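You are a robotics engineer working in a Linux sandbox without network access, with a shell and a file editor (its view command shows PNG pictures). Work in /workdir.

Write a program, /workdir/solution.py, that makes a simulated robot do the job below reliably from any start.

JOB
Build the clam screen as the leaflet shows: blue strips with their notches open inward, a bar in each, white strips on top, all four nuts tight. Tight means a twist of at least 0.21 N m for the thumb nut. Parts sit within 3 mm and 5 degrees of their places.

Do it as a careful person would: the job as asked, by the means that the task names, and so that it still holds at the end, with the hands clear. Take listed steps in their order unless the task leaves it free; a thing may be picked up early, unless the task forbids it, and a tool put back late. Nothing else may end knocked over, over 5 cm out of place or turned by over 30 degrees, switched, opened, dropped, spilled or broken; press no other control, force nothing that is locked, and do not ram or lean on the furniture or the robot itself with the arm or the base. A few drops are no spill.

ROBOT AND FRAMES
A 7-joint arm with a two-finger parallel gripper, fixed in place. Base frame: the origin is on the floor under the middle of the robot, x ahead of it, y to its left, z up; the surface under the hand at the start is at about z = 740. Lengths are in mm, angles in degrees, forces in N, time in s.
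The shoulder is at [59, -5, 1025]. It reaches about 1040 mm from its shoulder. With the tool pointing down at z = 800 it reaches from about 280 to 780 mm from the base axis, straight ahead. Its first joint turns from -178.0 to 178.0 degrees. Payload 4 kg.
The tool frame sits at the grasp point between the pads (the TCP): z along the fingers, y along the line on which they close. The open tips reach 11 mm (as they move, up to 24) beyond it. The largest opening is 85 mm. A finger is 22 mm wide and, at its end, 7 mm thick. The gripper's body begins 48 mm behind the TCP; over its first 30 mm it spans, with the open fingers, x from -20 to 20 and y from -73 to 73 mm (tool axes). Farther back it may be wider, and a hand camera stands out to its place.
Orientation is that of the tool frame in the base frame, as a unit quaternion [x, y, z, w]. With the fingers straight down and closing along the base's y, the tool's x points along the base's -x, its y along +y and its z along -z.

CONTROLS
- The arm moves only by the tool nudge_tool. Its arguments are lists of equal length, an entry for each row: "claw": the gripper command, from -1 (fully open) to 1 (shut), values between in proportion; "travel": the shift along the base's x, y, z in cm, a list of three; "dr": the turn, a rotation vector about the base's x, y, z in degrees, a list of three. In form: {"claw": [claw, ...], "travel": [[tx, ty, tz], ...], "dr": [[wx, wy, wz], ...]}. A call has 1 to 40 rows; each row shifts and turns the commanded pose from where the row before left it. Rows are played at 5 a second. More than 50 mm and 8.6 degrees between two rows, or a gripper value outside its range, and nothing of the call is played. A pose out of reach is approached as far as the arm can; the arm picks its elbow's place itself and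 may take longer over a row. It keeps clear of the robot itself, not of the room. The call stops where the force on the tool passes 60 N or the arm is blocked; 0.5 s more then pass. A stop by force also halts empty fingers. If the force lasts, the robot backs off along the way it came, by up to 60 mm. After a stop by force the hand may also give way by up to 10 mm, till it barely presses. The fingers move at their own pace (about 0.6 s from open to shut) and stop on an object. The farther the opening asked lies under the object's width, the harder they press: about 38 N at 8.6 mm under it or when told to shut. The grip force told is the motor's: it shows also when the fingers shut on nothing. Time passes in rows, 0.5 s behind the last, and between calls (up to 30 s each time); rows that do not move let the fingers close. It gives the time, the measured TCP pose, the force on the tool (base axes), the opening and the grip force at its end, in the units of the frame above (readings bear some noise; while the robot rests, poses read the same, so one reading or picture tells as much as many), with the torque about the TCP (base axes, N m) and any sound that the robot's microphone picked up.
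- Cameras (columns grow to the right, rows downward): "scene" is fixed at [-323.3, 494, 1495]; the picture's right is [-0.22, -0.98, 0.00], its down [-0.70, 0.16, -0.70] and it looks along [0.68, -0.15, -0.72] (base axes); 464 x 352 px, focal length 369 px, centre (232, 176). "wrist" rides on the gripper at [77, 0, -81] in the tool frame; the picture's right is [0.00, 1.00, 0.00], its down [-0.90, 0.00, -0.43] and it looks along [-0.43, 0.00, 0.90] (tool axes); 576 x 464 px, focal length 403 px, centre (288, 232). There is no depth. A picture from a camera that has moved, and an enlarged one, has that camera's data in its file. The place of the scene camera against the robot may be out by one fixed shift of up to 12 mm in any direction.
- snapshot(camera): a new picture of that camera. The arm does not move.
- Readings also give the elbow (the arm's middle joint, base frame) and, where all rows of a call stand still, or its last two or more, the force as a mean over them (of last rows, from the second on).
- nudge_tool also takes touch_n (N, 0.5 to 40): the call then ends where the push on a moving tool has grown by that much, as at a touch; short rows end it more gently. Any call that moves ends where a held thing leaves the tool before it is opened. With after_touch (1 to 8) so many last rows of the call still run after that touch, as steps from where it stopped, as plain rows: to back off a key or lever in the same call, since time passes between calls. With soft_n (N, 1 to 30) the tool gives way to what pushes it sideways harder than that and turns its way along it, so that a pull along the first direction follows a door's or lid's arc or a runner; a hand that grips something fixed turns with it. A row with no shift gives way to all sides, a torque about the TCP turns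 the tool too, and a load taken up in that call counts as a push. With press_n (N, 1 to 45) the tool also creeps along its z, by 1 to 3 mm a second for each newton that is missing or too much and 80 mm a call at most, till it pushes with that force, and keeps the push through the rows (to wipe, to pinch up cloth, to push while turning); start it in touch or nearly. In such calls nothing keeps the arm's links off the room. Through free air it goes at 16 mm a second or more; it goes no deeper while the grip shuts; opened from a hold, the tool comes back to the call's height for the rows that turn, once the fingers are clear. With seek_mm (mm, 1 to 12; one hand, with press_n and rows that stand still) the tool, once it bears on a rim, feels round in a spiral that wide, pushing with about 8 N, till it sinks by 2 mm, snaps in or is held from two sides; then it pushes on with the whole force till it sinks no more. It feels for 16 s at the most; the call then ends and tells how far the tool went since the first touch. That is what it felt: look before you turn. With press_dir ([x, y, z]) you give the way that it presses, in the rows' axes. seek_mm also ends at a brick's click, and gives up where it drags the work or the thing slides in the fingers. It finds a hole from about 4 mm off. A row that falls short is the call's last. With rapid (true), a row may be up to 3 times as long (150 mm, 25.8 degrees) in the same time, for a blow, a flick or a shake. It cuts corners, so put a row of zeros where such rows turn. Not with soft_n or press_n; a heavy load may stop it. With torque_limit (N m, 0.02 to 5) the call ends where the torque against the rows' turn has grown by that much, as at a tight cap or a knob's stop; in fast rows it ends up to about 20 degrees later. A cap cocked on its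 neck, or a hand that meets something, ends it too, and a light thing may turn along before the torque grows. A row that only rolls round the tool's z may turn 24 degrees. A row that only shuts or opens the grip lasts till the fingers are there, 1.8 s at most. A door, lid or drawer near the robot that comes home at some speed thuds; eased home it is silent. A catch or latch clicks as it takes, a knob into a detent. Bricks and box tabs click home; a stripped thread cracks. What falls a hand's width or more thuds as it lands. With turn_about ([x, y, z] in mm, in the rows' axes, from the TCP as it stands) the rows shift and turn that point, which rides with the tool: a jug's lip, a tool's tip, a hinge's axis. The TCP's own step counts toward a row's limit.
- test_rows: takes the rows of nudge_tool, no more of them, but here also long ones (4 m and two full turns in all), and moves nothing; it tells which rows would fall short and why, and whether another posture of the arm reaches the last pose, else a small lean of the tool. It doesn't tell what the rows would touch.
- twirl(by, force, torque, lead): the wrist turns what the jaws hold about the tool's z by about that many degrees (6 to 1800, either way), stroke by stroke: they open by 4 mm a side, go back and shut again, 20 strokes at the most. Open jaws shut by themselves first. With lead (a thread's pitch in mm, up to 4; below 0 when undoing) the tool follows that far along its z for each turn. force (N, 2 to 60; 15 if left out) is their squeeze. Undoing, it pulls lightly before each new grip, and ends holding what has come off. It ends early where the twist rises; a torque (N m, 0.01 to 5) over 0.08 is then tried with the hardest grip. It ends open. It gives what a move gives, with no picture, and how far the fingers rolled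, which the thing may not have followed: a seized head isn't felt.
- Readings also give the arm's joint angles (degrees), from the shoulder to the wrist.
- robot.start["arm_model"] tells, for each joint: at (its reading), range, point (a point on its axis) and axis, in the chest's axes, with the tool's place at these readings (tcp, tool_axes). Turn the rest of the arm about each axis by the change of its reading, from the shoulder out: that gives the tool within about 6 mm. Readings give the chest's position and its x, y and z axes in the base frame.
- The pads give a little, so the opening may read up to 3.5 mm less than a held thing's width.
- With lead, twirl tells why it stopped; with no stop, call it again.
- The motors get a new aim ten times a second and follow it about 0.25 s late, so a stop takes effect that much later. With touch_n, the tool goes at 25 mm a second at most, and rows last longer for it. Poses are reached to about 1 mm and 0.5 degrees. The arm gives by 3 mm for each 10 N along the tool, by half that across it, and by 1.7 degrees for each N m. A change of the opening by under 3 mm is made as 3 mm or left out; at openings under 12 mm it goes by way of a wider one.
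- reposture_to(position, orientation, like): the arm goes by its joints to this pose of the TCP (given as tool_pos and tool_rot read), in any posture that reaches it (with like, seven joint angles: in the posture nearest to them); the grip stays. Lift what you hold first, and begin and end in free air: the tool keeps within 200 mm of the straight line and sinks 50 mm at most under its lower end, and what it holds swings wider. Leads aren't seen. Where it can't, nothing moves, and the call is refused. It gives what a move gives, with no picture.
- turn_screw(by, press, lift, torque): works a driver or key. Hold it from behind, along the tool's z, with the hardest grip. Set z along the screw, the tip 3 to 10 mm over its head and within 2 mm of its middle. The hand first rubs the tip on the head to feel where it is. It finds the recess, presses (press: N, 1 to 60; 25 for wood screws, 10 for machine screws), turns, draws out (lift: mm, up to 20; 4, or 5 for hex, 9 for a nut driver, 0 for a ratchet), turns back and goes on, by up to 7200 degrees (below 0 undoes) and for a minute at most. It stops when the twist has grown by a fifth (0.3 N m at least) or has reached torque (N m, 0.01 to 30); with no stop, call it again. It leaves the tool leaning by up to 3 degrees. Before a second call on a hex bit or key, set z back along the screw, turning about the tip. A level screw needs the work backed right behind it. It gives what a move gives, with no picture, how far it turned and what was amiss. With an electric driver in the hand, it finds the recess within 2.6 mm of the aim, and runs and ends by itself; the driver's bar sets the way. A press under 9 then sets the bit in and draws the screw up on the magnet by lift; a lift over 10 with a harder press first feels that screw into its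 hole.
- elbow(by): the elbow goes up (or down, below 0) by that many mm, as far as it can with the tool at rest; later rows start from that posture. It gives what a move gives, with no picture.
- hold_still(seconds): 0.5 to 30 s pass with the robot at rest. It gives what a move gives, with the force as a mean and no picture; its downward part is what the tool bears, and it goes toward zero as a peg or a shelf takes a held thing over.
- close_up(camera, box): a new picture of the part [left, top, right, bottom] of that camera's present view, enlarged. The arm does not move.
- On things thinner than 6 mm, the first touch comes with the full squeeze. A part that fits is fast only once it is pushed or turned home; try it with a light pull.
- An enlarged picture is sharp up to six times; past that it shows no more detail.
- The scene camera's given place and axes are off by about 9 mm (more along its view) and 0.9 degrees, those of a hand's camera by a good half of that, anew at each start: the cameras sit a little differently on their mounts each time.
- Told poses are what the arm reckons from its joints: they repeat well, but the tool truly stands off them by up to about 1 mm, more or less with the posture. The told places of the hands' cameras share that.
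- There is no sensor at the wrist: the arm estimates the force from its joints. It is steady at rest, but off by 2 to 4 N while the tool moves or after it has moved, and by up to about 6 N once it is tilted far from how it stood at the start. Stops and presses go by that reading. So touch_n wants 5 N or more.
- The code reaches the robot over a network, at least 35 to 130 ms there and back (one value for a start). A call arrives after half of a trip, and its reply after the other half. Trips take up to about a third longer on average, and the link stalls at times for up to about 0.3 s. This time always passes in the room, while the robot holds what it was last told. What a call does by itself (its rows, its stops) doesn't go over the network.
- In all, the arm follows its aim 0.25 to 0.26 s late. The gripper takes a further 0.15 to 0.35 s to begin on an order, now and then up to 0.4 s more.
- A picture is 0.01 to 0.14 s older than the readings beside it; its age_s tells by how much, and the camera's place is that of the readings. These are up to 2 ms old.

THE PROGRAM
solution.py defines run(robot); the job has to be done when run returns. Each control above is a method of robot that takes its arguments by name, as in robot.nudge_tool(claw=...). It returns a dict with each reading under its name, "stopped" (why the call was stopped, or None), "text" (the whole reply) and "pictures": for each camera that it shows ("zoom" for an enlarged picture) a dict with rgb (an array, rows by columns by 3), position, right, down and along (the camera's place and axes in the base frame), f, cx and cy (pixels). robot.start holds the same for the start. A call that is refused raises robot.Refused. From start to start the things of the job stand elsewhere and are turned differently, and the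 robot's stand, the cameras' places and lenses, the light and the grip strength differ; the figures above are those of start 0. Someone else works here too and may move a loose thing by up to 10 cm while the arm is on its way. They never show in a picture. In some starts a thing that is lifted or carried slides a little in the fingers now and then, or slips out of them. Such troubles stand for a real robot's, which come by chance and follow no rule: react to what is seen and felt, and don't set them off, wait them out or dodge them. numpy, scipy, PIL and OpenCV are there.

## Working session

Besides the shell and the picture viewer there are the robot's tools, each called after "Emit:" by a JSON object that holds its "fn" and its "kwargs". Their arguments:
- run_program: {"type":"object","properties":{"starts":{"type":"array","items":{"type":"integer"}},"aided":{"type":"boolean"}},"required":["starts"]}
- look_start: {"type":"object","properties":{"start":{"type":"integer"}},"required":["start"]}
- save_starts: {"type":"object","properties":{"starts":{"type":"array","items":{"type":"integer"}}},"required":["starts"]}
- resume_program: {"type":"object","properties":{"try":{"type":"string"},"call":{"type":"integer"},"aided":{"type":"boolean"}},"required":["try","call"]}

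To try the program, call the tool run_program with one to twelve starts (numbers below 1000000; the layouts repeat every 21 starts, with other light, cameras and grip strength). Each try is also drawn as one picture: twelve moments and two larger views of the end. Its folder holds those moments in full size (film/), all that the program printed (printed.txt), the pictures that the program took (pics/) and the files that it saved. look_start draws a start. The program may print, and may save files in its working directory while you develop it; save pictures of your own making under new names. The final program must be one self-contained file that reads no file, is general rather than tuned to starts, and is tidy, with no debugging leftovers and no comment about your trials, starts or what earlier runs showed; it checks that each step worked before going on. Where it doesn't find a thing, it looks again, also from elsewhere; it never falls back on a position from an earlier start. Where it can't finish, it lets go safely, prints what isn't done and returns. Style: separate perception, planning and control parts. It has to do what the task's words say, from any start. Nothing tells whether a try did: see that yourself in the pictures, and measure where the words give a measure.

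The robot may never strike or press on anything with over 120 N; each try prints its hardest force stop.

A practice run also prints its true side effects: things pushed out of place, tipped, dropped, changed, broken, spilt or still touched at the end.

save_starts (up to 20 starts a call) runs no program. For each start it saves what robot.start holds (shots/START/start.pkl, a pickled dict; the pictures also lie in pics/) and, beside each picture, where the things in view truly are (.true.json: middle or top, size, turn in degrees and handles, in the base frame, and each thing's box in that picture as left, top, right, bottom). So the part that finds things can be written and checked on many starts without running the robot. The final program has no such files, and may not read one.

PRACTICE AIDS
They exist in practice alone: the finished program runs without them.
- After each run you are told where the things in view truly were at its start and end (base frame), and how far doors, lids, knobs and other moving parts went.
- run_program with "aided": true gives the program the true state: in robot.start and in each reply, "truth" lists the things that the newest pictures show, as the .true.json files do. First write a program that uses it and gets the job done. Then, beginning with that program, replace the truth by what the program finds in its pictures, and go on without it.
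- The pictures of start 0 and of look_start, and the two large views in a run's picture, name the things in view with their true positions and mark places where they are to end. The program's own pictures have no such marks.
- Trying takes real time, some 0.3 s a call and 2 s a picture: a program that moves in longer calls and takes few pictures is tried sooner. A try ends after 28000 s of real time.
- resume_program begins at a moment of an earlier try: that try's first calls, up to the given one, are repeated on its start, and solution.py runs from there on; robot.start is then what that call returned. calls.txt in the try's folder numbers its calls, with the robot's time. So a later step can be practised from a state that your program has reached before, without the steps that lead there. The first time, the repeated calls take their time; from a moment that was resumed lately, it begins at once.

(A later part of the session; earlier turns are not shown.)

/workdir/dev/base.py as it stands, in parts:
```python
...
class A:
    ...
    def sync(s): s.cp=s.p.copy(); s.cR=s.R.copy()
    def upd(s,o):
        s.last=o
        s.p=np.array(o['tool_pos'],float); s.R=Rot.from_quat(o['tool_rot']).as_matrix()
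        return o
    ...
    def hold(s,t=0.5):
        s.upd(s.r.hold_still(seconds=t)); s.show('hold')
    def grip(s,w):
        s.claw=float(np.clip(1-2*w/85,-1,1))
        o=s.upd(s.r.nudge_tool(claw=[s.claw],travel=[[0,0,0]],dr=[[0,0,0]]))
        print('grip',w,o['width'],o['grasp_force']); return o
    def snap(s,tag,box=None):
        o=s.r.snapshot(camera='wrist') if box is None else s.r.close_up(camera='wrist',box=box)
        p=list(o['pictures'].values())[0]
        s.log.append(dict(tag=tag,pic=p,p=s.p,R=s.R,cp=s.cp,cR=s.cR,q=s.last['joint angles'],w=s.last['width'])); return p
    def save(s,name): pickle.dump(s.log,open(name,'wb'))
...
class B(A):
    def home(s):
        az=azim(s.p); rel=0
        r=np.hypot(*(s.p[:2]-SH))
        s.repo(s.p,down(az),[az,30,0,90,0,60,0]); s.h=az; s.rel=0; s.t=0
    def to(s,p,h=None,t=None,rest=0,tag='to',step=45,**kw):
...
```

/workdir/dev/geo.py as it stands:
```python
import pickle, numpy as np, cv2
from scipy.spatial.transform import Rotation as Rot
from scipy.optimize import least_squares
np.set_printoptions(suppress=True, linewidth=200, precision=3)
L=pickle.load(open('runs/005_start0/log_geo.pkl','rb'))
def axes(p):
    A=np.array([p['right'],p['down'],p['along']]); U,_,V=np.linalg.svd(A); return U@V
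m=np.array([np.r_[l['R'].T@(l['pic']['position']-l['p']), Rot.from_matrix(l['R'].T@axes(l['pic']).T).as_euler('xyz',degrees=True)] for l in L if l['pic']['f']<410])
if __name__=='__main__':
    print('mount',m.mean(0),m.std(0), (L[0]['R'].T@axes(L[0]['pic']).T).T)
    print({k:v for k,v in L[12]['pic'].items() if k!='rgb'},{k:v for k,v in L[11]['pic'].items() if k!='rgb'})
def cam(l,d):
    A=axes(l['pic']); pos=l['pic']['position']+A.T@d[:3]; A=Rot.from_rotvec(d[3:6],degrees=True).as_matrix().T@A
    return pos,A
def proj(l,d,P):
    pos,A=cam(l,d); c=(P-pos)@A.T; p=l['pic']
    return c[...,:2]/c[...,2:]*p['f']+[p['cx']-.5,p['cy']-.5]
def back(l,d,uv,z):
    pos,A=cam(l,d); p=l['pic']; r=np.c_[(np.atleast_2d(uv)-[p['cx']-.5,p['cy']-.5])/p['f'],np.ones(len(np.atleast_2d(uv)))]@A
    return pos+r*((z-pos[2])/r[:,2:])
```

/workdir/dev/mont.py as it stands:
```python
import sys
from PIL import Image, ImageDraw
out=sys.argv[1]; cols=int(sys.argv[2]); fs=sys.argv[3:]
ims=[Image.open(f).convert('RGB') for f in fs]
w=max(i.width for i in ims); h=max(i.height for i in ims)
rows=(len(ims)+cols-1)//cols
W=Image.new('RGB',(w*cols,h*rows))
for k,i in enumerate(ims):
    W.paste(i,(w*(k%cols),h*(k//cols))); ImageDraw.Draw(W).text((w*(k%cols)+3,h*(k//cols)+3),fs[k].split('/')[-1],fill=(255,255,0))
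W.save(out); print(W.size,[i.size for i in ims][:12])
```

View /tmp/m.png

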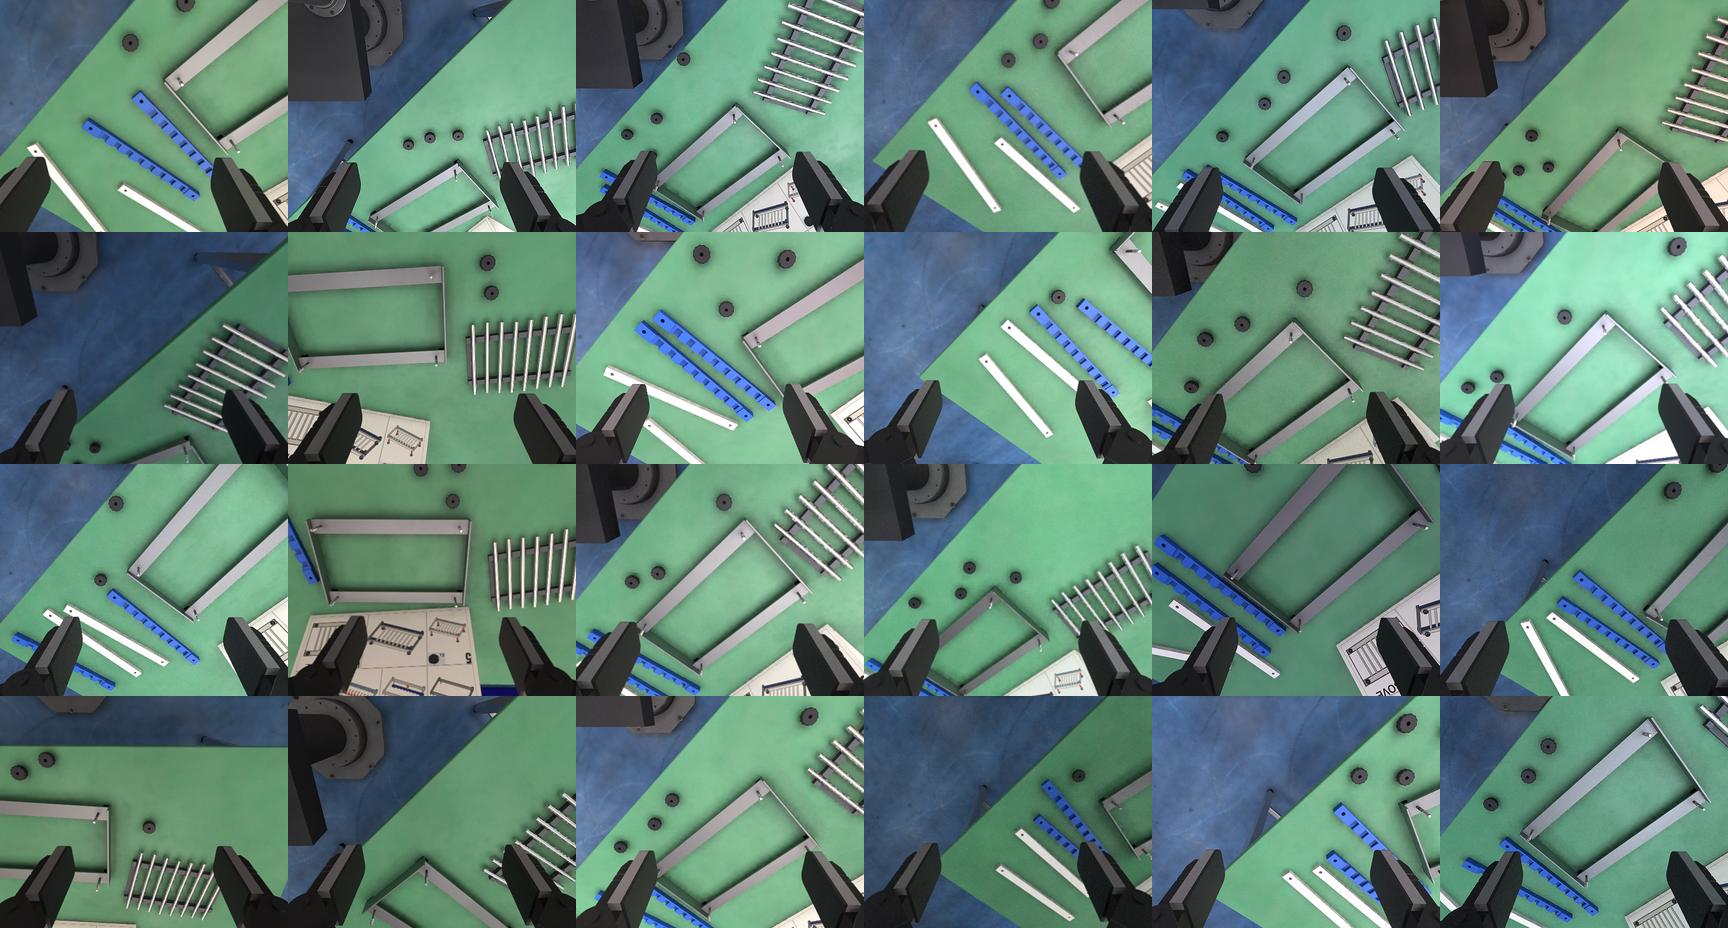

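```bash
cd /workdir; python3 - <<'EOF'
import sys; sys.path.insert(0,'dev')
from geo import *
Mr=Rot.from_euler('xyz',[-25.5,0,90],degrees=True).as_matrix(); Mp=np.array([77,0,-80.9])
for l in L[:38]:
    if l['pic']['f']>500: continue
    R=axes(l['pic']).T@Mr.T; p=l['pic']['position']-R@Mp
    print(l['tag'].ljust(8),'cam-cmd',(p-l['cp']).round(1),'read-cmd',(l['p']-l['cp']).round(1),'cam-read',(p-l['p']).round(1),Rot.from_matrix(R@l['cR'].T).as_rotvec(degrees=True).round(2),Rot.from_matrix(R@l['R'].T).as_rotvec(degrees=True).round(2))
L4=pickle.load(open('runs/004_start0/log_geo.pkl','rb'))
g0=cv2.cvtColor(L4[0]['pic']['rgb'],cv2.COLOR_RGB2GRAY).astype(np.float32)[:290]
for l in L4[:8]:
    g1=cv2.cvtColor(l['pic']['rgb'],cv2.COLOR_RGB2GRAY).astype(np.float32)[:290]
    _,w=cv2.findTransformECC(g0,g1,np.eye(2,3,dtype=np.float32),cv2.MOTION_EUCLIDEAN)
    print(np.degrees(w[1,0]).round(3),w[:,2],l['pic']['position'])
EOF
```

```text
spin     cam-cmd [0.9 0.1 0.1] read-cmd [ 0.1  0.  -0.2] cam-read [0.8 0.1 0.3] [-0.14 -0.14  0.01] [-0.18 -0.04 -0.04]
spin     cam-cmd [1.2 0.  0.4] read-cmd [ 0.4 -0.1  0.2] cam-read [0.8 0.1 0.2] [-0.03 -0.21 -0.12] [-0.05 -0.05 -0.02]
spin     cam-cmd [ 0.7 -0.3 -0.2] read-cmd [ 0.1 -0.2 -0.3] cam-read [ 0.6 -0.1  0.1] [-0.08 -0.19 -0.19] [-0.18 -0.06 -0.09]
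spin     cam-cmd [ 1.3  0.3 -0.7] read-cmd [ 0.6  0.3 -0.6] cam-read [ 0.7 -0.  -0.1] [-0.1   0.04 -0.  ] [-0.11 -0.08 -0.02]
spin     cam-cmd [ 0.9 -0.6  0. ] read-cmd [ 0.3 -0.6  0.3] cam-read [ 0.6  0.  -0.3] [-0.12 -0.   -0.19] [-0.12 -0.   -0.  ]
tilt     cam-cmd [0.6 0.3 0. ] read-cmd [ 0.2 -0.1  0.4] cam-read [ 0.4  0.4 -0.4] [-0.37 -0.14 -0.01] [-0.14 -0.03 -0.06]
tilt     cam-cmd [1.1 0.2 0.3] read-cmd [0.6 0.2 0.9] cam-read [ 0.5  0.  -0.6] [-0.   -0.07  0.05] [-0.08 -0.06 -0.11]
tilt     cam-cmd [ 1.  -1.1 -0.2] read-cmd [ 0.  -0.6  0.1] cam-read [ 1.  -0.5 -0.3] [-0.02  0.13 -0.09] [-0.14 -0.05 -0.01]
tilt     cam-cmd [ 0.5 -0.1 -0.1] read-cmd [-0.1  0.3  0.4] cam-read [ 0.6 -0.4 -0.5] [ 0.03 -0.21 -0.17] [-0.04 -0.07 -0.09]
leaflet  cam-cmd [ 1.  -0.5 -0.8] read-cmd [ 0.3 -0.2 -0.4] cam-read [ 0.7 -0.3 -0.4] [-0.21 -0.15 -0.11] [-0.08 -0.06 -0.11]
leaflet  cam-cmd [ 0.2 -0.4 -0.5] read-cmd [ 0.  -0.1  0.1] cam-read [ 0.2 -0.3 -0.6] [-0.08 -0.13  0.06] [-0.14 -0.12 -0.03]
stud     cam-cmd [-0.1 -0.5 -0.8] read-cmd [-1.  -0.5 -0.3] cam-read [ 0.9 -0.  -0.5] [-0.05  0.    0.09] [-0.09 -0.1  -0.  ]
stud     cam-cmd [-0.3  0.  -0.3] read-cmd [-1.   0.  -0.2] cam-read [ 0.6 -0.  -0.1] [-0.11 -0.   -0.15] [-0.17 -0.15 -0.09]
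stud     cam-cmd [-0.  -0.1 -0.6] read-cmd [-0.7  0.  -0.5] cam-read [ 0.6 -0.1 -0.1] [ 0.08 -0.17 -0.32] [-0.13 -0.08 -0.01]
stud     cam-cmd [ 0.1 -0.9 -0.7] read-cmd [-0.4 -1.  -0.3] cam-read [ 0.5  0.1 -0.4] [-0.   -0.13 -0.02] [-0.11 -0.09 -0.02]
stud     cam-cmd [ 0.8 -2.  -0.3] read-cmd [-0.  -1.9 -0.4] cam-read [ 0.8 -0.1  0.1] [-0.22 -0.03 -0.06] [-0.11 -0.07  0.09]
stud     cam-cmd [ 1.1 -2.4 -0.4] read-cmd [ 0.3 -2.4 -0.2] cam-read [ 0.8  0.  -0.2] [-0.1  0.1  0.1] [-0.17 -0.05  0.01]
nut      cam-cmd [ 0.3 -1.5 -0.7] read-cmd [-0.4 -1.7 -0.6] cam-read [ 0.7  0.2 -0.1] [-0.1   0.07  0.12] [-0.06 -0.03 -0.08]
nut      cam-cmd [ 0.6 -1.4 -0.2] read-cmd [ 0.  -1.4 -0.2] cam-read [ 0.6  0.  -0. ] [-0.1  -0.24  0.25] [-0.11 -0.06 -0.02]
blue     cam-cmd [ 1.4 -2.5 -0.8] read-cmd [ 0.7 -2.4 -0.6] cam-read [ 0.7 -0.  -0.2] [-0.12  0.03 -0.06] [-0.08 -0.08 -0.13]
blue     cam-cmd [ 1.  -2.1 -0.5] read-cmd [ 0.2 -2.2 -0.6] cam-read [0.8 0.1 0.1] [-0.07  0.03 -0.05] [-0.03 -0.07 -0.12]
blue     cam-cmd [ 1.2 -2.2 -0.2] read-cmd [ 0.4 -2.3 -0.4] cam-read [0.8 0.1 0.2] [-0.11  0.06 -0.03] [-0.06 -0.04 -0.1 ]
blue     cam-cmd [ 1.2 -2.1 -1. ] read-cmd [ 0.6 -2.1 -0.5] cam-read [ 0.7 -0.  -0.5] [-0.1   0.07 -0.04] [-0.06 -0.04 -0.11]
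blue     cam-cmd [ 1.3 -0.8 -0.7] read-cmd [ 0.7 -1.  -0.2] cam-read [ 0.6  0.2 -0.5] [-0.02 -0.2  -0.25] [-0.08 -0.05 -0.07]
blue     cam-cmd [ 1.4 -1.3  0. ] read-cmd [ 0.5 -1.2  0. ] cam-read [ 0.9 -0.1  0. ] [-0.09 -0.02 -0.21] [-0.09 -0.02 -0.03]
white    cam-cmd [ 0.1 -0.9 -0.2] read-cmd [-0.6 -1.  -0.2] cam-read [ 0.7  0.1 -0. ] [-0.21 -0.26 -0.21] [-0.01 -0.1   0.02]
white    cam-cmd [ 0.2 -1.  -0.6] read-cmd [-0.5 -0.8 -0.6] cam-read [ 0.7 -0.2  0. ] [-0.04 -0.09 -0.17] [-0.07  0.02 -0.07]
rack     cam-cmd [ 0.8 -0.4 -0.4] read-cmd [ 0.  -0.2 -0.3] cam-read [ 0.8 -0.2 -0.1] [-0.23 -0.01 -0.23] [-0.17 -0.11 -0.03]
rack     cam-cmd [ 1.1 -0.4 -0.2] read-cmd [ 0.3 -0.3 -0.2] cam-read [ 0.8 -0.1 -0. ] [ 0.12 -0.05 -0.14] [-0.1   0.02 -0.06]
rack     cam-cmd [ 1.  -0.5 -0.4] read-cmd [ 0.6 -0.3 -0.6] cam-read [ 0.4 -0.2  0.2] [ 0.01  0.08 -0.03] [-0.04 -0.08  0.02]
fingers  cam-cmd [ 1.1 -0.  -0.9] read-cmd [ 0.5  0.3 -0.7] cam-read [ 0.6 -0.3 -0.2] [-0.06 -0.06 -0.13] [-0.11 -0.17  0.02]
0.0 [ 0. -0.] [455.4 384.1 981.6]
-0.002 [-0.03  0.05] [455.4 384.1 981.6]
-0.003 [0.016 0.026] [455.4 384.1 981.6]
-0.005 [-0.038  0.06 ] [455.4 384.1 981.6]
0.003 [ 0.022 -0.002] [455.4 384.1 981.6]
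-0.007 [-0.084  0.081] [455.4 384.1 981.6]
1.816 [ 3.136 -8.727] [453.7 385.8 981.4]
0.14 [ 0.414 -0.629] [455.3 384.3 981.3]
```

```bash
cd /workdir; python3 - <<'EOF'
import sys; sys.path.insert(0,'dev')
from geo import *
d,F,g=pickle.load(open('/tmp/cal.pkl','rb'))
print('nut',back(L[23],d,[262.5,270.5],757),back(L[25],d,[266,145.5],757))
print('bar end',back(L[36],d,[266.5,12.5],755), back(L[36],d,[269,300],750), back(L[34],d,[277,307],753))
EOF
cat dev/base.py > solution.py; cat >> solution.py <<'EOF'
def run(robot):
    a=B(robot); a.home(); OFF=np.array([.7,0,0])
    def U(h): return np.array([np.cos(np.radians(h)),np.sin(np.radians(h)),0])
    def exact(p,h):
        p=np.array(p)-OFF; a.to(p,h,rest=2); 
        for k in range(2):
            if np.linalg.norm((a.p-p)[:2])<.35: break
            e=a.p-p; a.to(a.cp+[0,0,4]); a.to(a.cp-e-[0,0,4],rest=2)
        a.cp=a.p.copy()
    A_,B_=np.array([513.99,143.69,0]),np.array([724.39,336.99,0]); h=np.degrees(np.arctan2(*(B_-A_)[1::-1]))
    g=B_-65.5*U(h)
    a.to(g+[0,0,900],h); a.grip(38); exact(g+[0,0,790],h); a.snap('pre'); a.to(a.cp-[0,0,25],touch_n=12); a.grip(0); a.snap('grasped'); g0=a.p.copy()
    a.to(a.cp+[0,0,75],step=20); a.snap('lifted'); a.hold(2); a.snap('lifted')
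    Fc=np.array([436.01,370.92,0]); hf=-47.85; stud=Fc+143*U(hf)+85*U(hf+90)
    a.to([500,330,845],hf); a.snap('carried')
    t=stud-65.5*U(hf)
    a.to(t-25*U(hf+90)+[0,0,832],hf,rest=2); a.snap('beside')
    exact(t+[0,0,828],hf); a.snap('above')
    for k in range(3): a.to(a.cp-[0,0,5],touch_n=12); a.snap('lower')
    a.to(np.r_[a.cp[:2],780],touch_n=12); a.snap('home'); a.grip(36); a.snap('released'); a.to(a.cp+[0,0,70]); a.snap('after')
    a.to(Fc+[0,0,950],42,25); a.snap('after')
    # bar
    a.to([190,660,900],56,0); a.grip(24)
    e=np.array([BARX,BARY,0]); g=e-68*U(56)
    exact(g+[0,0,790],56); a.snap('bar'); a.to(a.cp-[0,0,23],touch_n=12); a.grip(0); a.snap('bar'); a.to(a.cp+[0,0,75],step=20); a.snap('bar')
    t=Fc+15.5*U(hf)+(91.5-68)*U(hf+90); a.to(t+[0,0,845],hf+90); exact(t+[0,0,800],hf+90); a.snap('bar'); a.to(np.r_[a.cp[:2],778],touch_n=10); a.snap('bar'); a.grip(22); a.snap('bar'); a.to(a.cp+[0,0,70]); a.snap('bar')
    # nut
    n=np.array([NUTX,NUTY,0]); a.to(n+[0,0,870],42); a.grip(44); exact(n+[0,0,795],42); a.snap('nut'); a.to(a.cp-[0,0,27],touch_n=12); a.grip(0); a.snap('nut'); a.to(a.cp+[0,0,80],step=20); a.snap('nut')
    stud=Fc+143*U(hf)-85*U(hf+90); a.to(stud+[0,0,848]); exact(stud+[0,0,832],42); a.snap('nut'); a.to(a.cp-[0,0,15],touch_n=6); a.snap('nut'); print(a.last['text'])
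    for k in range(4):
        o=a.upd(robot.twirl(by=720 if k==0 else 1800,lead=1.0,torque=.3)); print(o['text']); a.snap('twirl')
    a.sync(); a.claw=0; a.to(a.cp+[0,0,60]); a.snap('end')
    a.save('log.pkl')
EOF
```

```text
nut [[298.479 253.742 757.   ]] [[298.367 254.074 757.   ]]
bar end [[240.111 729.855 755.   ]] [[188.472 655.271 750.   ]] [[138.214 581.168 753.   ]]
```

```bash
cd /workdir; sed -i 's/BARX/240.1/;s/BARY/729.9/;s/NUTX/298.45/;s/NUTY/253.8/' solution.py; cat > dev/dump.py <<'EOF'
import pickle,sys,os,shutil
from PIL import Image
L=pickle.load(open(sys.argv[1],'rb')); shutil.rmtree('/tmp/g',ignore_errors=True); os.makedirs('/tmp/g')
for i,l in enumerate(L): Image.fromarray(l['pic']['rgb']).save(f'/tmp/g/{i:02d}_{l["tag"]}.png')
print([(i,l['tag']) for i,l in enumerate(L)])
EOF
```

```text
(no output)
```

Emit:
{"fn": "run_program", "kwargs": {"starts": [0]}}

```text
start 0: the program crashed; ended at 272 s after 89 calls; force stops 0; side effects: none; picture: runs/006_start0/film.png
truly, at the start (base frame, mm): screen frame middle [434.0, 371.0, 769.0], turned -48.0 degrees; steel bar middle [112.0, 705.0, 750.0], turned -34.0 degrees; steel bar middle [135.0, 685.0, 750.0], turned -34.0 degrees; steel bar middle [161.0, 669.0, 750.0], turned -34.0 degrees; steel bar middle [187.0, 656.0, 750.0], turned -34.0 degrees; steel bar middle [213.0, 639.0, 750.0], turned -34.0 degrees; steel bar middle [236.0, 620.0, 750.0], turned -34.0 degrees; steel bar middle [259.0, 601.0, 750.0], turned -34.0 degrees; steel bar middle [285.0, 585.0, 750.0], turned -34.0 degrees; notched strip middle [618.0, 240.0, 748.0], turned 43.0 degrees; clamp strip middle [831.0, 216.0, 745.0], turned -130.0 degrees; notched strip middle [660.0, 154.0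, 748.0], turned 51.0 degrees; clamp strip middle [760.0, -23.0, 745.0], turned 24.0 degrees; thumb nut middle [297.0, 253.0, 748.0], turned -73.0 degrees; thumb nut middle [352.0, 211.0, 748.0], turned 87.0 degrees; thumb nut middle [147.0, 496.0, 748.0], turned -32.0 degrees
truly, at the end (base frame, mm): screen frame middle [446.0, 375.0, 769.0], turned -53.0 degrees; steel bar middle [113.0, 704.0, 750.0], turned -34.0 degrees; steel bar middle [136.0, 685.0, 750.0], turned -34.0 degrees; steel bar middle [162.0, 669.0, 750.0], turned -34.0 degrees; steel bar middle [456.0, 363.0, 768.0], turned -52.0 degrees; steel bar middle [214.0, 638.0, 750.0], turned -34.0 degrees; steel bar middle [237.0, 619.0, 750.0], turned -34.0 degrees; steel bar middle [260.0, 600.0, 750.0], turned -34.0 degrees; steel bar middle [286.0, 584.0, 750.0], turned -34.0 degrees; notched strip middle [513.0, 427.0, 768.0], turned -52.0 degrees; clamp strip middle [831.0, 216.0, 745.0], turned -130.0 degrees; notched strip middle [660.0, 154.0, 748.0], turned 51.0 degrees; clamp strip middle [760.0, -23.0, 745.0], turned 24.0 degrees; thumb nut middle [465.0, 210.0, 794.0], turned -76.0 degrees; thumb nut middle [352.0, 211.0, 748.0], turned 87.0 degrees; thumb nut middle [147.0, 496.0, 748.0], turned -32.0 degrees
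40.6, 39.1, 104.0, -34.0, 46.8, -134.8]
elbow: [234.2, 216.1, 1341.1]
chest position: [0.1, -0.0, 1024.7]
chest axes: [[1.0, 0.0, 0.0], [0.0, 1.0, 0.0], [0.0, 0.0, 1.0]]
fingers rolled: 720.0
strokes: 5
time: 191.2
tool_pos: [467.7, 210.1, 815.4]
tool_rot: [0.073, 0.997, -0.007, -0.002]
wrist_force: [-1.7, 2.1, 0.8]
mean force: [-2.0, 1.77, 0.75]
wrist_torque: [-0.37, -0.23, -0.01]
width: 39.3
grasp_force: 0.2
joint angles: [61.0, 47.2, 54.5, 102.8, -45.5, 55.6, -175.5]
elbow: [219.1, 268.9, 1307.0]
chest position: [0.1, -0.0, 1024.7]
chest axes: [[1.0, 0.0, 0.0], [0.0, 1.0, 0.0], [0.0, 0.0, 1.0]]
fingers rolled: 770.0
strokes: 5
time: 259.5
tool_pos: [466.8, 210.6, 814.0]
tool_rot: [-0.695, 0.719, -0.003, -0.009]
wrist_force: [-0.5, 1.5, 0.6]
mean force: [-0.39, 1.53, 0.5]
wrist_torque: [-0.23, -0.05, 0.03]
width: 39.3
grasp_force: 0.1
joint angles: [46.2, 39.5, 28.4, 102.1, -24.1, 45.6, -97.8]
elbow: [251.1, 190.1, 1348.1]
chest position: [0.1, -0.0, 1024.7]
chest axes: [[1.0, 0.0, 0.0], [0.0, 1.0, 0.0], [0.0, 0.0, 1.0]]
fingers rolled: 660.0
strokes: 6
stopped: the twist at the wrist rose to the torque asked for
time: 271.5
tool_pos: [467.1, 210.8, 813.9]
tool_rot: [-0.645, 0.764, -0.002, -0.008]
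wrist_force: [-1.1, 1.9, 2.3]
mean force: [-1.14, 1.98, 2.1]
wrist_torque: [-0.32, -0.1, 0.03]
width: 39.3
grasp_force: 0.1
joint angles: [47.3, 39.8, 30.4, 102.2, -26.0, 46.0, -103.7]
elbow: [249.0, 195.9, 1346.0]
chest position: [0.1, -0.0, 1024.7]
chest axes: [[1.0, 0.0, 0.0], [0.0, 1.0, 0.0], [0.0, 0.0, 1.0]]
fingers rolled: 1.0
strokes: 2
stopped: the twist at the wrist rose to the torque asked for
Traceback (most recent call last):
  File "solution.py", line 100, in run
    a.sync(); a.claw=0; a.to(a.cp+[0,0,60]); a.snap('end')
                        ~~~~^^^^^^^^^^^^^^^
  File "solution.py", line 62, in to
    o=s.upd(s.r.nudge_tool(claw=[s.claw]*len(tr[i:i+40]),travel=tr[i:i+40],dr=dr[i:i+40],**kw))
            ~~~~~~~~~~~~~~^^^^^^^^^^^^^^^^^^^^^^^^^^^^^^^^^^^^^^^^^^^^^^^^^^^^^^^^^^^^^^^^^^^^
Refused: row 1 steps farther than a row can; nothing moved
```

```bash
cd /workdir; grep -v -E "^(chest|elbow|width|grasp_f|wrist_|joint|mean)" runs/006_start0/printed.txt | sed -E 's/\[[-0-9., ]+\] (\[[-0-9., ]+\] \[[-0-9., ]+\] [0-9.]+)$/\1/' | cut -c1-170 | head -85; ls runs/006_start0/pics/*wrist.png | xargs -n1 basename | tr '\n' ' '; cd runs/006_start0/pics; f=($(ls *wrist.png)); python3 ../../../dev/mont.py /tmp/m.png 3 ${f[1]} ${f[2]} ${f[4]} ${f[6]} ${f[7]} ${f[9]} ${f[11]} ${f[13]} ${f[14]}; python3 ../../../dev/mont.py /tmp/m2.png 3 ${f[15]} ${f[17]} ${f[18]} ${f[19]} ${f[21]} ${f[24]} ${f[25]} ${f[26]} ${f[30]}
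```

```text
repo t 8.1 cmd [ 446.1  141.2 1030.8] err [-0.5 -0.4 -0.1] [0.21 0.15 0.19] None [0.2, 3.1, 1.3] [-0.51, 0.07, -0.03] 85.2
to t 10.3 cmd [676.2 292.7 900. ] err [ 0.4 -0.5  0.1] [ 0.    0.   -0.01] None [-0.4, 2.4, 1.8] [-0.43, 0.04, 0.01] 85.2
grip 38 38.4 0.1
to t 13.3 cmd [675.5 292.7 790. ] err [ 0.6 -0.8 -0.3] [-0.04  0.11 -0.01] None [0.5, 2.3, 2.2] [-0.46, 0.21, 0.07] 38.4
to t 14.1 cmd [675.5 292.7 794. ] err [ 0.6 -0.7  0.3] [0.   0.   0.13] None [0.2, 2.2, 0.2] [-0.35, 0.18, 0.04] 38.4
to t 15.2 cmd [674.8 293.5 790.3] err [ 0.4 -0.3 -0.7] [-0.04  0.11  0.13] None [-2.3, 2.3, 1.9] [-0.31, -0.23, 0.08] 38.4
to t 16.0 cmd [674.8 293.5 794.3] err [-0.  -0.3  0.7] [0.   0.   0.13] None [-0.2, 1.1, 0.2] [-0.13, 0.12, 0.08] 38.4
to t 17.2 cmd [675.1 292.9 790.7] err [-0.1 -0.2 -0.2] [-0.04  0.11  0.13] None [0.8, 1.8, -1.3] [-0.33, 0.18, 0.13] 38.4
to t 18.8 cmd [675.  292.7 765.5] err [ 0.7  0.4 -0.3] [-0.04  0.11  0.13] None [-0.9, 3.4, 0.8] [-0.58, -0.04, 0.14] 38.4
grip 0 21.9 37.9
to t 21.5 cmd [675.  292.7 840.5] err [0.2 0.3 0.1] [-0.04  0.11  0.13] None [-0.1, 4.6, -1.0] [-0.6, 0.04, -0.03] 21.9
hold t 24.1 cmd [675.  292.7 840.5] err [0.7 0.1 0.4] [0.   0.   0.13] None [-0.5, 4.6, 0.9] [-0.57, -0.07, 0.0] 21.9
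to t 27.2 cmd [500. 330. 845.] err [ 0.3 -0.5  1.1] [-0.26 -0.01 -0.16] None [-0.5, 1.6, 1.3] [-0.44, -0.07, -0.15] 21.9
to t 28.5 cmd [532.5 353.7 832. ] err [-0.3 -0.   0.3] [ 0.1  -0.05 -0.16] None [-0.8, 2.3, -1.4] [-0.4, -0.05, -0.01] 21.9
to t 29.8 cmd [550.3 370.5 828. ] err [-0.1  0.3  0.4] [ 0.1  -0.05 -0.05] None [-1.2, 1.7, 0.1] [-0.37, -0.12, -0.03] 21.9
to t 30.6 cmd [550.2 370.8 823.4] err [ 0.1 -0.1  0.1] [ 0.1  -0.05 -0.05] None [-2.2, 3.5, -1.3] [-0.64, -0.25, 0.11] 21.9
to t 31.5 cmd [550.2 370.8 818.4] err [ 0.3 -0.6  0.3] [ 0.    0.   -0.05] None [-0.2, 2.1, 0.9] [-0.41, 0.09, 0.04] 21.9
to t 32.4 cmd [550.2 370.8 813.4] err [ 0.4 -0.9  0. ] [ 0.1  -0.05 -0.16] None [0.2, 2.6, 1.4] [-0.47, 0.14, 0.1] 21.9
to t 34.5 cmd [550.2 370.8 780. ] err [ 0.2  0.  12. ] [ 0.85  0.5  -0.16] stopped in row 1: the force on the tool changed by as much as was asked; the commanded pose now
stopped in row 1: the force on the tool changed by as much as was asked; the commanded pose now lies on the row's line, as far along as the tool got
grip 36 36.4 0.0
to t 36.8 cmd [550.4 370.8 862. ] err [ 0.5 -0.5  0. ] [-1.06 -0.41 -0.2 ] None [-0.9, 3.0, -1.8] [-0.58, -0.07, -0.01] 36.4
to t 39.8 cmd [436.  370.9 950. ] err [ 0.7 -0.7  0.2] [ 0.36 -0.97 -0.23] None [-0.8, 1.3, 0.5] [-0.29, 0.12, -0.04] 36.4
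to t 42.5 cmd [190. 660. 900.] err [ 0.6 -0.6 -1.6] [ 0.58 -0.6  -0.05] None [-0.5, 1.3, 2.0] [-0.02, 0.03, 0.0] 36.4
grip 24 24.5 0.0
to t 45.2 cmd [201.4 673.5 790. ] err [ 1.1 -0.4 -1. ] [ 0.63 -0.7  -0.05] None [0.9, 3.2, -0.4] [-0.36, 0.12, 0.1] 24.5
to t 46.0 cmd [201.4 673.5 794. ] err [ 1.  -0.6 -0.4] [ 0.63 -0.7  -0.05] None [1.9, 1.7, -0.3] [-0.27, 0.35, 0.01] 24.5
to t 47.2 cmd [200.2 674.  791. ] err [ 1.1 -1.2 -0.6] [ 0.63 -0.7  -0.05] None [-0.6, 2.8, 1.0] [-0.55, 0.08, 0.08] 24.5
to t 47.9 cmd [200.2 674.  795. ] err [ 1.  -1.3 -1. ] [ 0.63 -0.7  -0.05] None [0.1, 2.5, -0.8] [-0.46, 0.17, 0.02] 24.5
to t 49.1 cmd [200.3 674.7 790.6] err [ 1.1 -0.9 -0.6] [ 0.63 -0.7  -0.05] None [-1.0, 2.5, -0.1] [-0.33, -0.02, 0.0] 24.5
to t 50.8 cmd [201.4 673.8 767. ] err [-0.8  0.5 -0.1] [ 0.63 -0.7  -0.05] None [-1.9, 1.1, 3.1] [-0.08, -0.03, 0.14] 24.5
grip 0 10.0 38.2
to t 53.5 cmd [201.4 673.8 842. ] err [-0.4  0.   0.3] [ 0.63 -0.7  -0.05] None [0.2, 0.8, -0.2] [-0.16, 0.21, 0.23] 10.0
to t 55.9 cmd [463.8 375.2 845. ] err [ 0.7 -0.7  0.2] [ 0.44 -0.81  0.3 ] None [-0.4, 3.0, -0.8] [-0.35, 0.13, -0.06] 10.0
to t 57.3 cmd [463.1 375.2 800. ] err [-0.4 -0.3 -0.3] [ 0.22 -0.9   0.3 ] None [1.1, 1.4, -0.8] [-0.26, 0.05, 0.1] 10.0
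to t 58.1 cmd [463.1 375.2 804. ] err [ 0.6 -0.3 -0.1] [ 0.29 -0.75  0.3 ] None [0.0, 2.8, -0.9] [-0.37, 0.07, -0.18] 10.0
to t 59.2 cmd [463.6 375.5 800.3] err [ 0.1 -0.2 -0.4] [ 0.22 -0.9   0.3 ] None [0.1, 1.9, -1.5] [-0.25, 0.07, 0.16] 10.0
to t 60.0 cmd [463.6 375.5 804.3] err [ 0.3 -0.2 -0.1] [ 0.33 -0.86  0.3 ] None [-0.1, 2.9, -1.1] [-0.45, 0.12, -0.04] 10.0
to t 61.2 cmd [463.  375.4 800.4] err [-0.3  0.2 -1. ] [ 0.22 -0.9   0.2 ] None [0.8, 2.2, 0.7] [-0.29, 0.19, 0.15] 10.0
to t 62.9 cmd [462.7 375.6 778. ] err [0.4 0.  7.8] [ 0.22 -0.9   0.2 ] stopped in row 1: the force on the tool changed by as much as was asked; the commanded pose now li
stopped in row 1: the force on the tool changed by as much as was asked; the commanded pose now lies on the row's line, as far along as the tool got
grip 22 21.9 0.0
to t 65.2 cmd [463.1 375.6 855.8] err [ 0.2 -0.7 -0.2] [ 0.47  0.06 -0.21] None [-0.2, 1.6, -0.5] [-0.36, 0.01, -0.03] 21.9
to t 67.0 cmd [298.4 253.8 870. ] err [ 0.2 -1.1 -0.5] [ 0.47  0.06 -0.06] None [-0.8, 3.7, 0.5] [-0.57, 0.1, 0.02] 21.9
grip 44 44.0 0.0
to t 69.6 cmd [297.8 253.8 795. ] err [ 0.2 -0.4 -0.5] [ 0.47  0.06 -0.06] None [1.2, 2.2, 0.3] [-0.24, 0.27, 0.03] 44.0
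to t 70.4 cmd [297.8 253.8 799. ] err [ 0.1 -0.4 -0.3] [ 0.47  0.06 -0.06] None [-2.8, 2.7, 0.2] [-0.35, -0.25, 0.06] 44.0
to t 71.5 cmd [297.5 254.2 795.5] err [ 0.3 -1.2 -0.5] [ 0.47  0.06 -0.06] None [1.9, 2.1, 2.4] [-0.31, 0.37, 0.01] 44.0
to t 72.3 cmd [297.5 254.2 799.5] err [ 0.4 -0.7 -1. ] [ 0.53  0.21 -0.06] None [-0.7, 3.7, 1.4] [-0.55, 0.03, -0.02] 44.0
to t 73.5 cmd [297.4 255.  795.5] err [ 0.6 -0.7 -0.1] [ 0.47  0.06 -0.06] None [1.4, 2.0, 0.0] [-0.35, 0.34, 0.19] 44.0
to t 75.2 cmd [298.  254.3 768.4] err [-0.7 -0.3 -0.4] [ 0.43  0.16 -0.06] None [-0.7, 1.8, 1.2] [-0.24, 0.13, 0.09] 44.0
grip 0 26.0 37.8
to t 78.3 cmd [298.  254.3 848.4] err [-0.2  0.1  0.3] [ 0.39  0.27 -0.16] None [-0.5, 0.7, -0.1] [-0.03, -0.05, -0.01] 26.0
to t 79.8 cmd [469.  207.9 848. ] err [ 0.3 -0.5 -0.6] [ 0.49  0.31 -0.06] None [-1.1, 2.5, 0.1] [-0.41, -0.19, 0.08] 26.0
to t 81.0 cmd [468.3 207.9 832. ] err [-0.3 -0.2 -0.1] [ 0.43  0.16 -0.06] None [-0.3, 1.1, 0.1] [-0.25, 0.02, 0.09] 26.0
to t 82.6 cmd [468.  207.7 816.9] err [0.3 0.  2.5] [ 0.43  0.16 -0.16] stopped in row 1: the force on the tool changed by as much as was asked; the commanded pose now li
stopped in row 1: the force on the tool changed by as much as was asked; the commanded pose now lies on the row's line, as far along as the tool got
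time: 82.6
tool_pos: [468.3, 207.7, 819.4]
tool_rot: [0.934, 0.357, 0.0, -0.004]
stopped in row 1: the force on the tool changed by as much as was asked; the commanded pose now lies on the row's line, as far along as the tool got
time: 131.9
tool_pos: [467.6, 208.5, 817.3]
tool_rot: [-0.355, 0.935, -0.001, 0.007]
fingers rolled: 720.0
strokes: 5
time: 191.2
tool_pos: [467.7, 210.1, 815.4]
tool_rot: [0.073, 0.997, -0.007, -0.002]
fingers rolled: 770.0
strokes: 5
time: 259.5
tool_pos: [466.8, 210.6, 814.0]
tool_rot: [-0.695, 0.719, -0.003, -0.009]
fingers rolled: 660.0
strokes: 6
stopped: the twist at the wrist rose to the torque asked for
time: 271.5
tool_pos: [467.1, 210.8, 813.9]
tool_rot: [-0.645, 0.764, -0.002, -0.008]
fingers rolled: 1.0
strokes: 2
stopped: the twist at the wrist rose to the torque asked for
Traceback (most recent call last):
000_wrist.png 011_wrist.png 015_wrist.png 017_wrist.png 020_wrist.png 022_wrist.png 024_wrist.png 027_wrist.png 029_wrist.png 031_wrist.png 033_wrist.png 035_wrist.png 038_wrist.png 040_wrist.png 042_wrist.png 052_wrist.png 055_wrist.png 058_wrist.png 066_wrist.png 068_wrist.png 070_wrist.png 073_wrist.png 082_wrist.png 086_wrist.png 088_wrist.png 092_wrist.png 094_wrist.png 097_wrist.png 100_wrist.png 103_wrist.png 105_wrist.png (1728, 1392) [(576, 464), (576, 464), (576, 464), (576, 464), (576, 464), (576, 464), (576, 464), (576, 464), (576, 464)]
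(1728, 1392) [(576, 464), (576, 464), (576, 464), (576, 464), (576, 464), (576, 464), (576, 464), (576, 464), (576, 464)]
```

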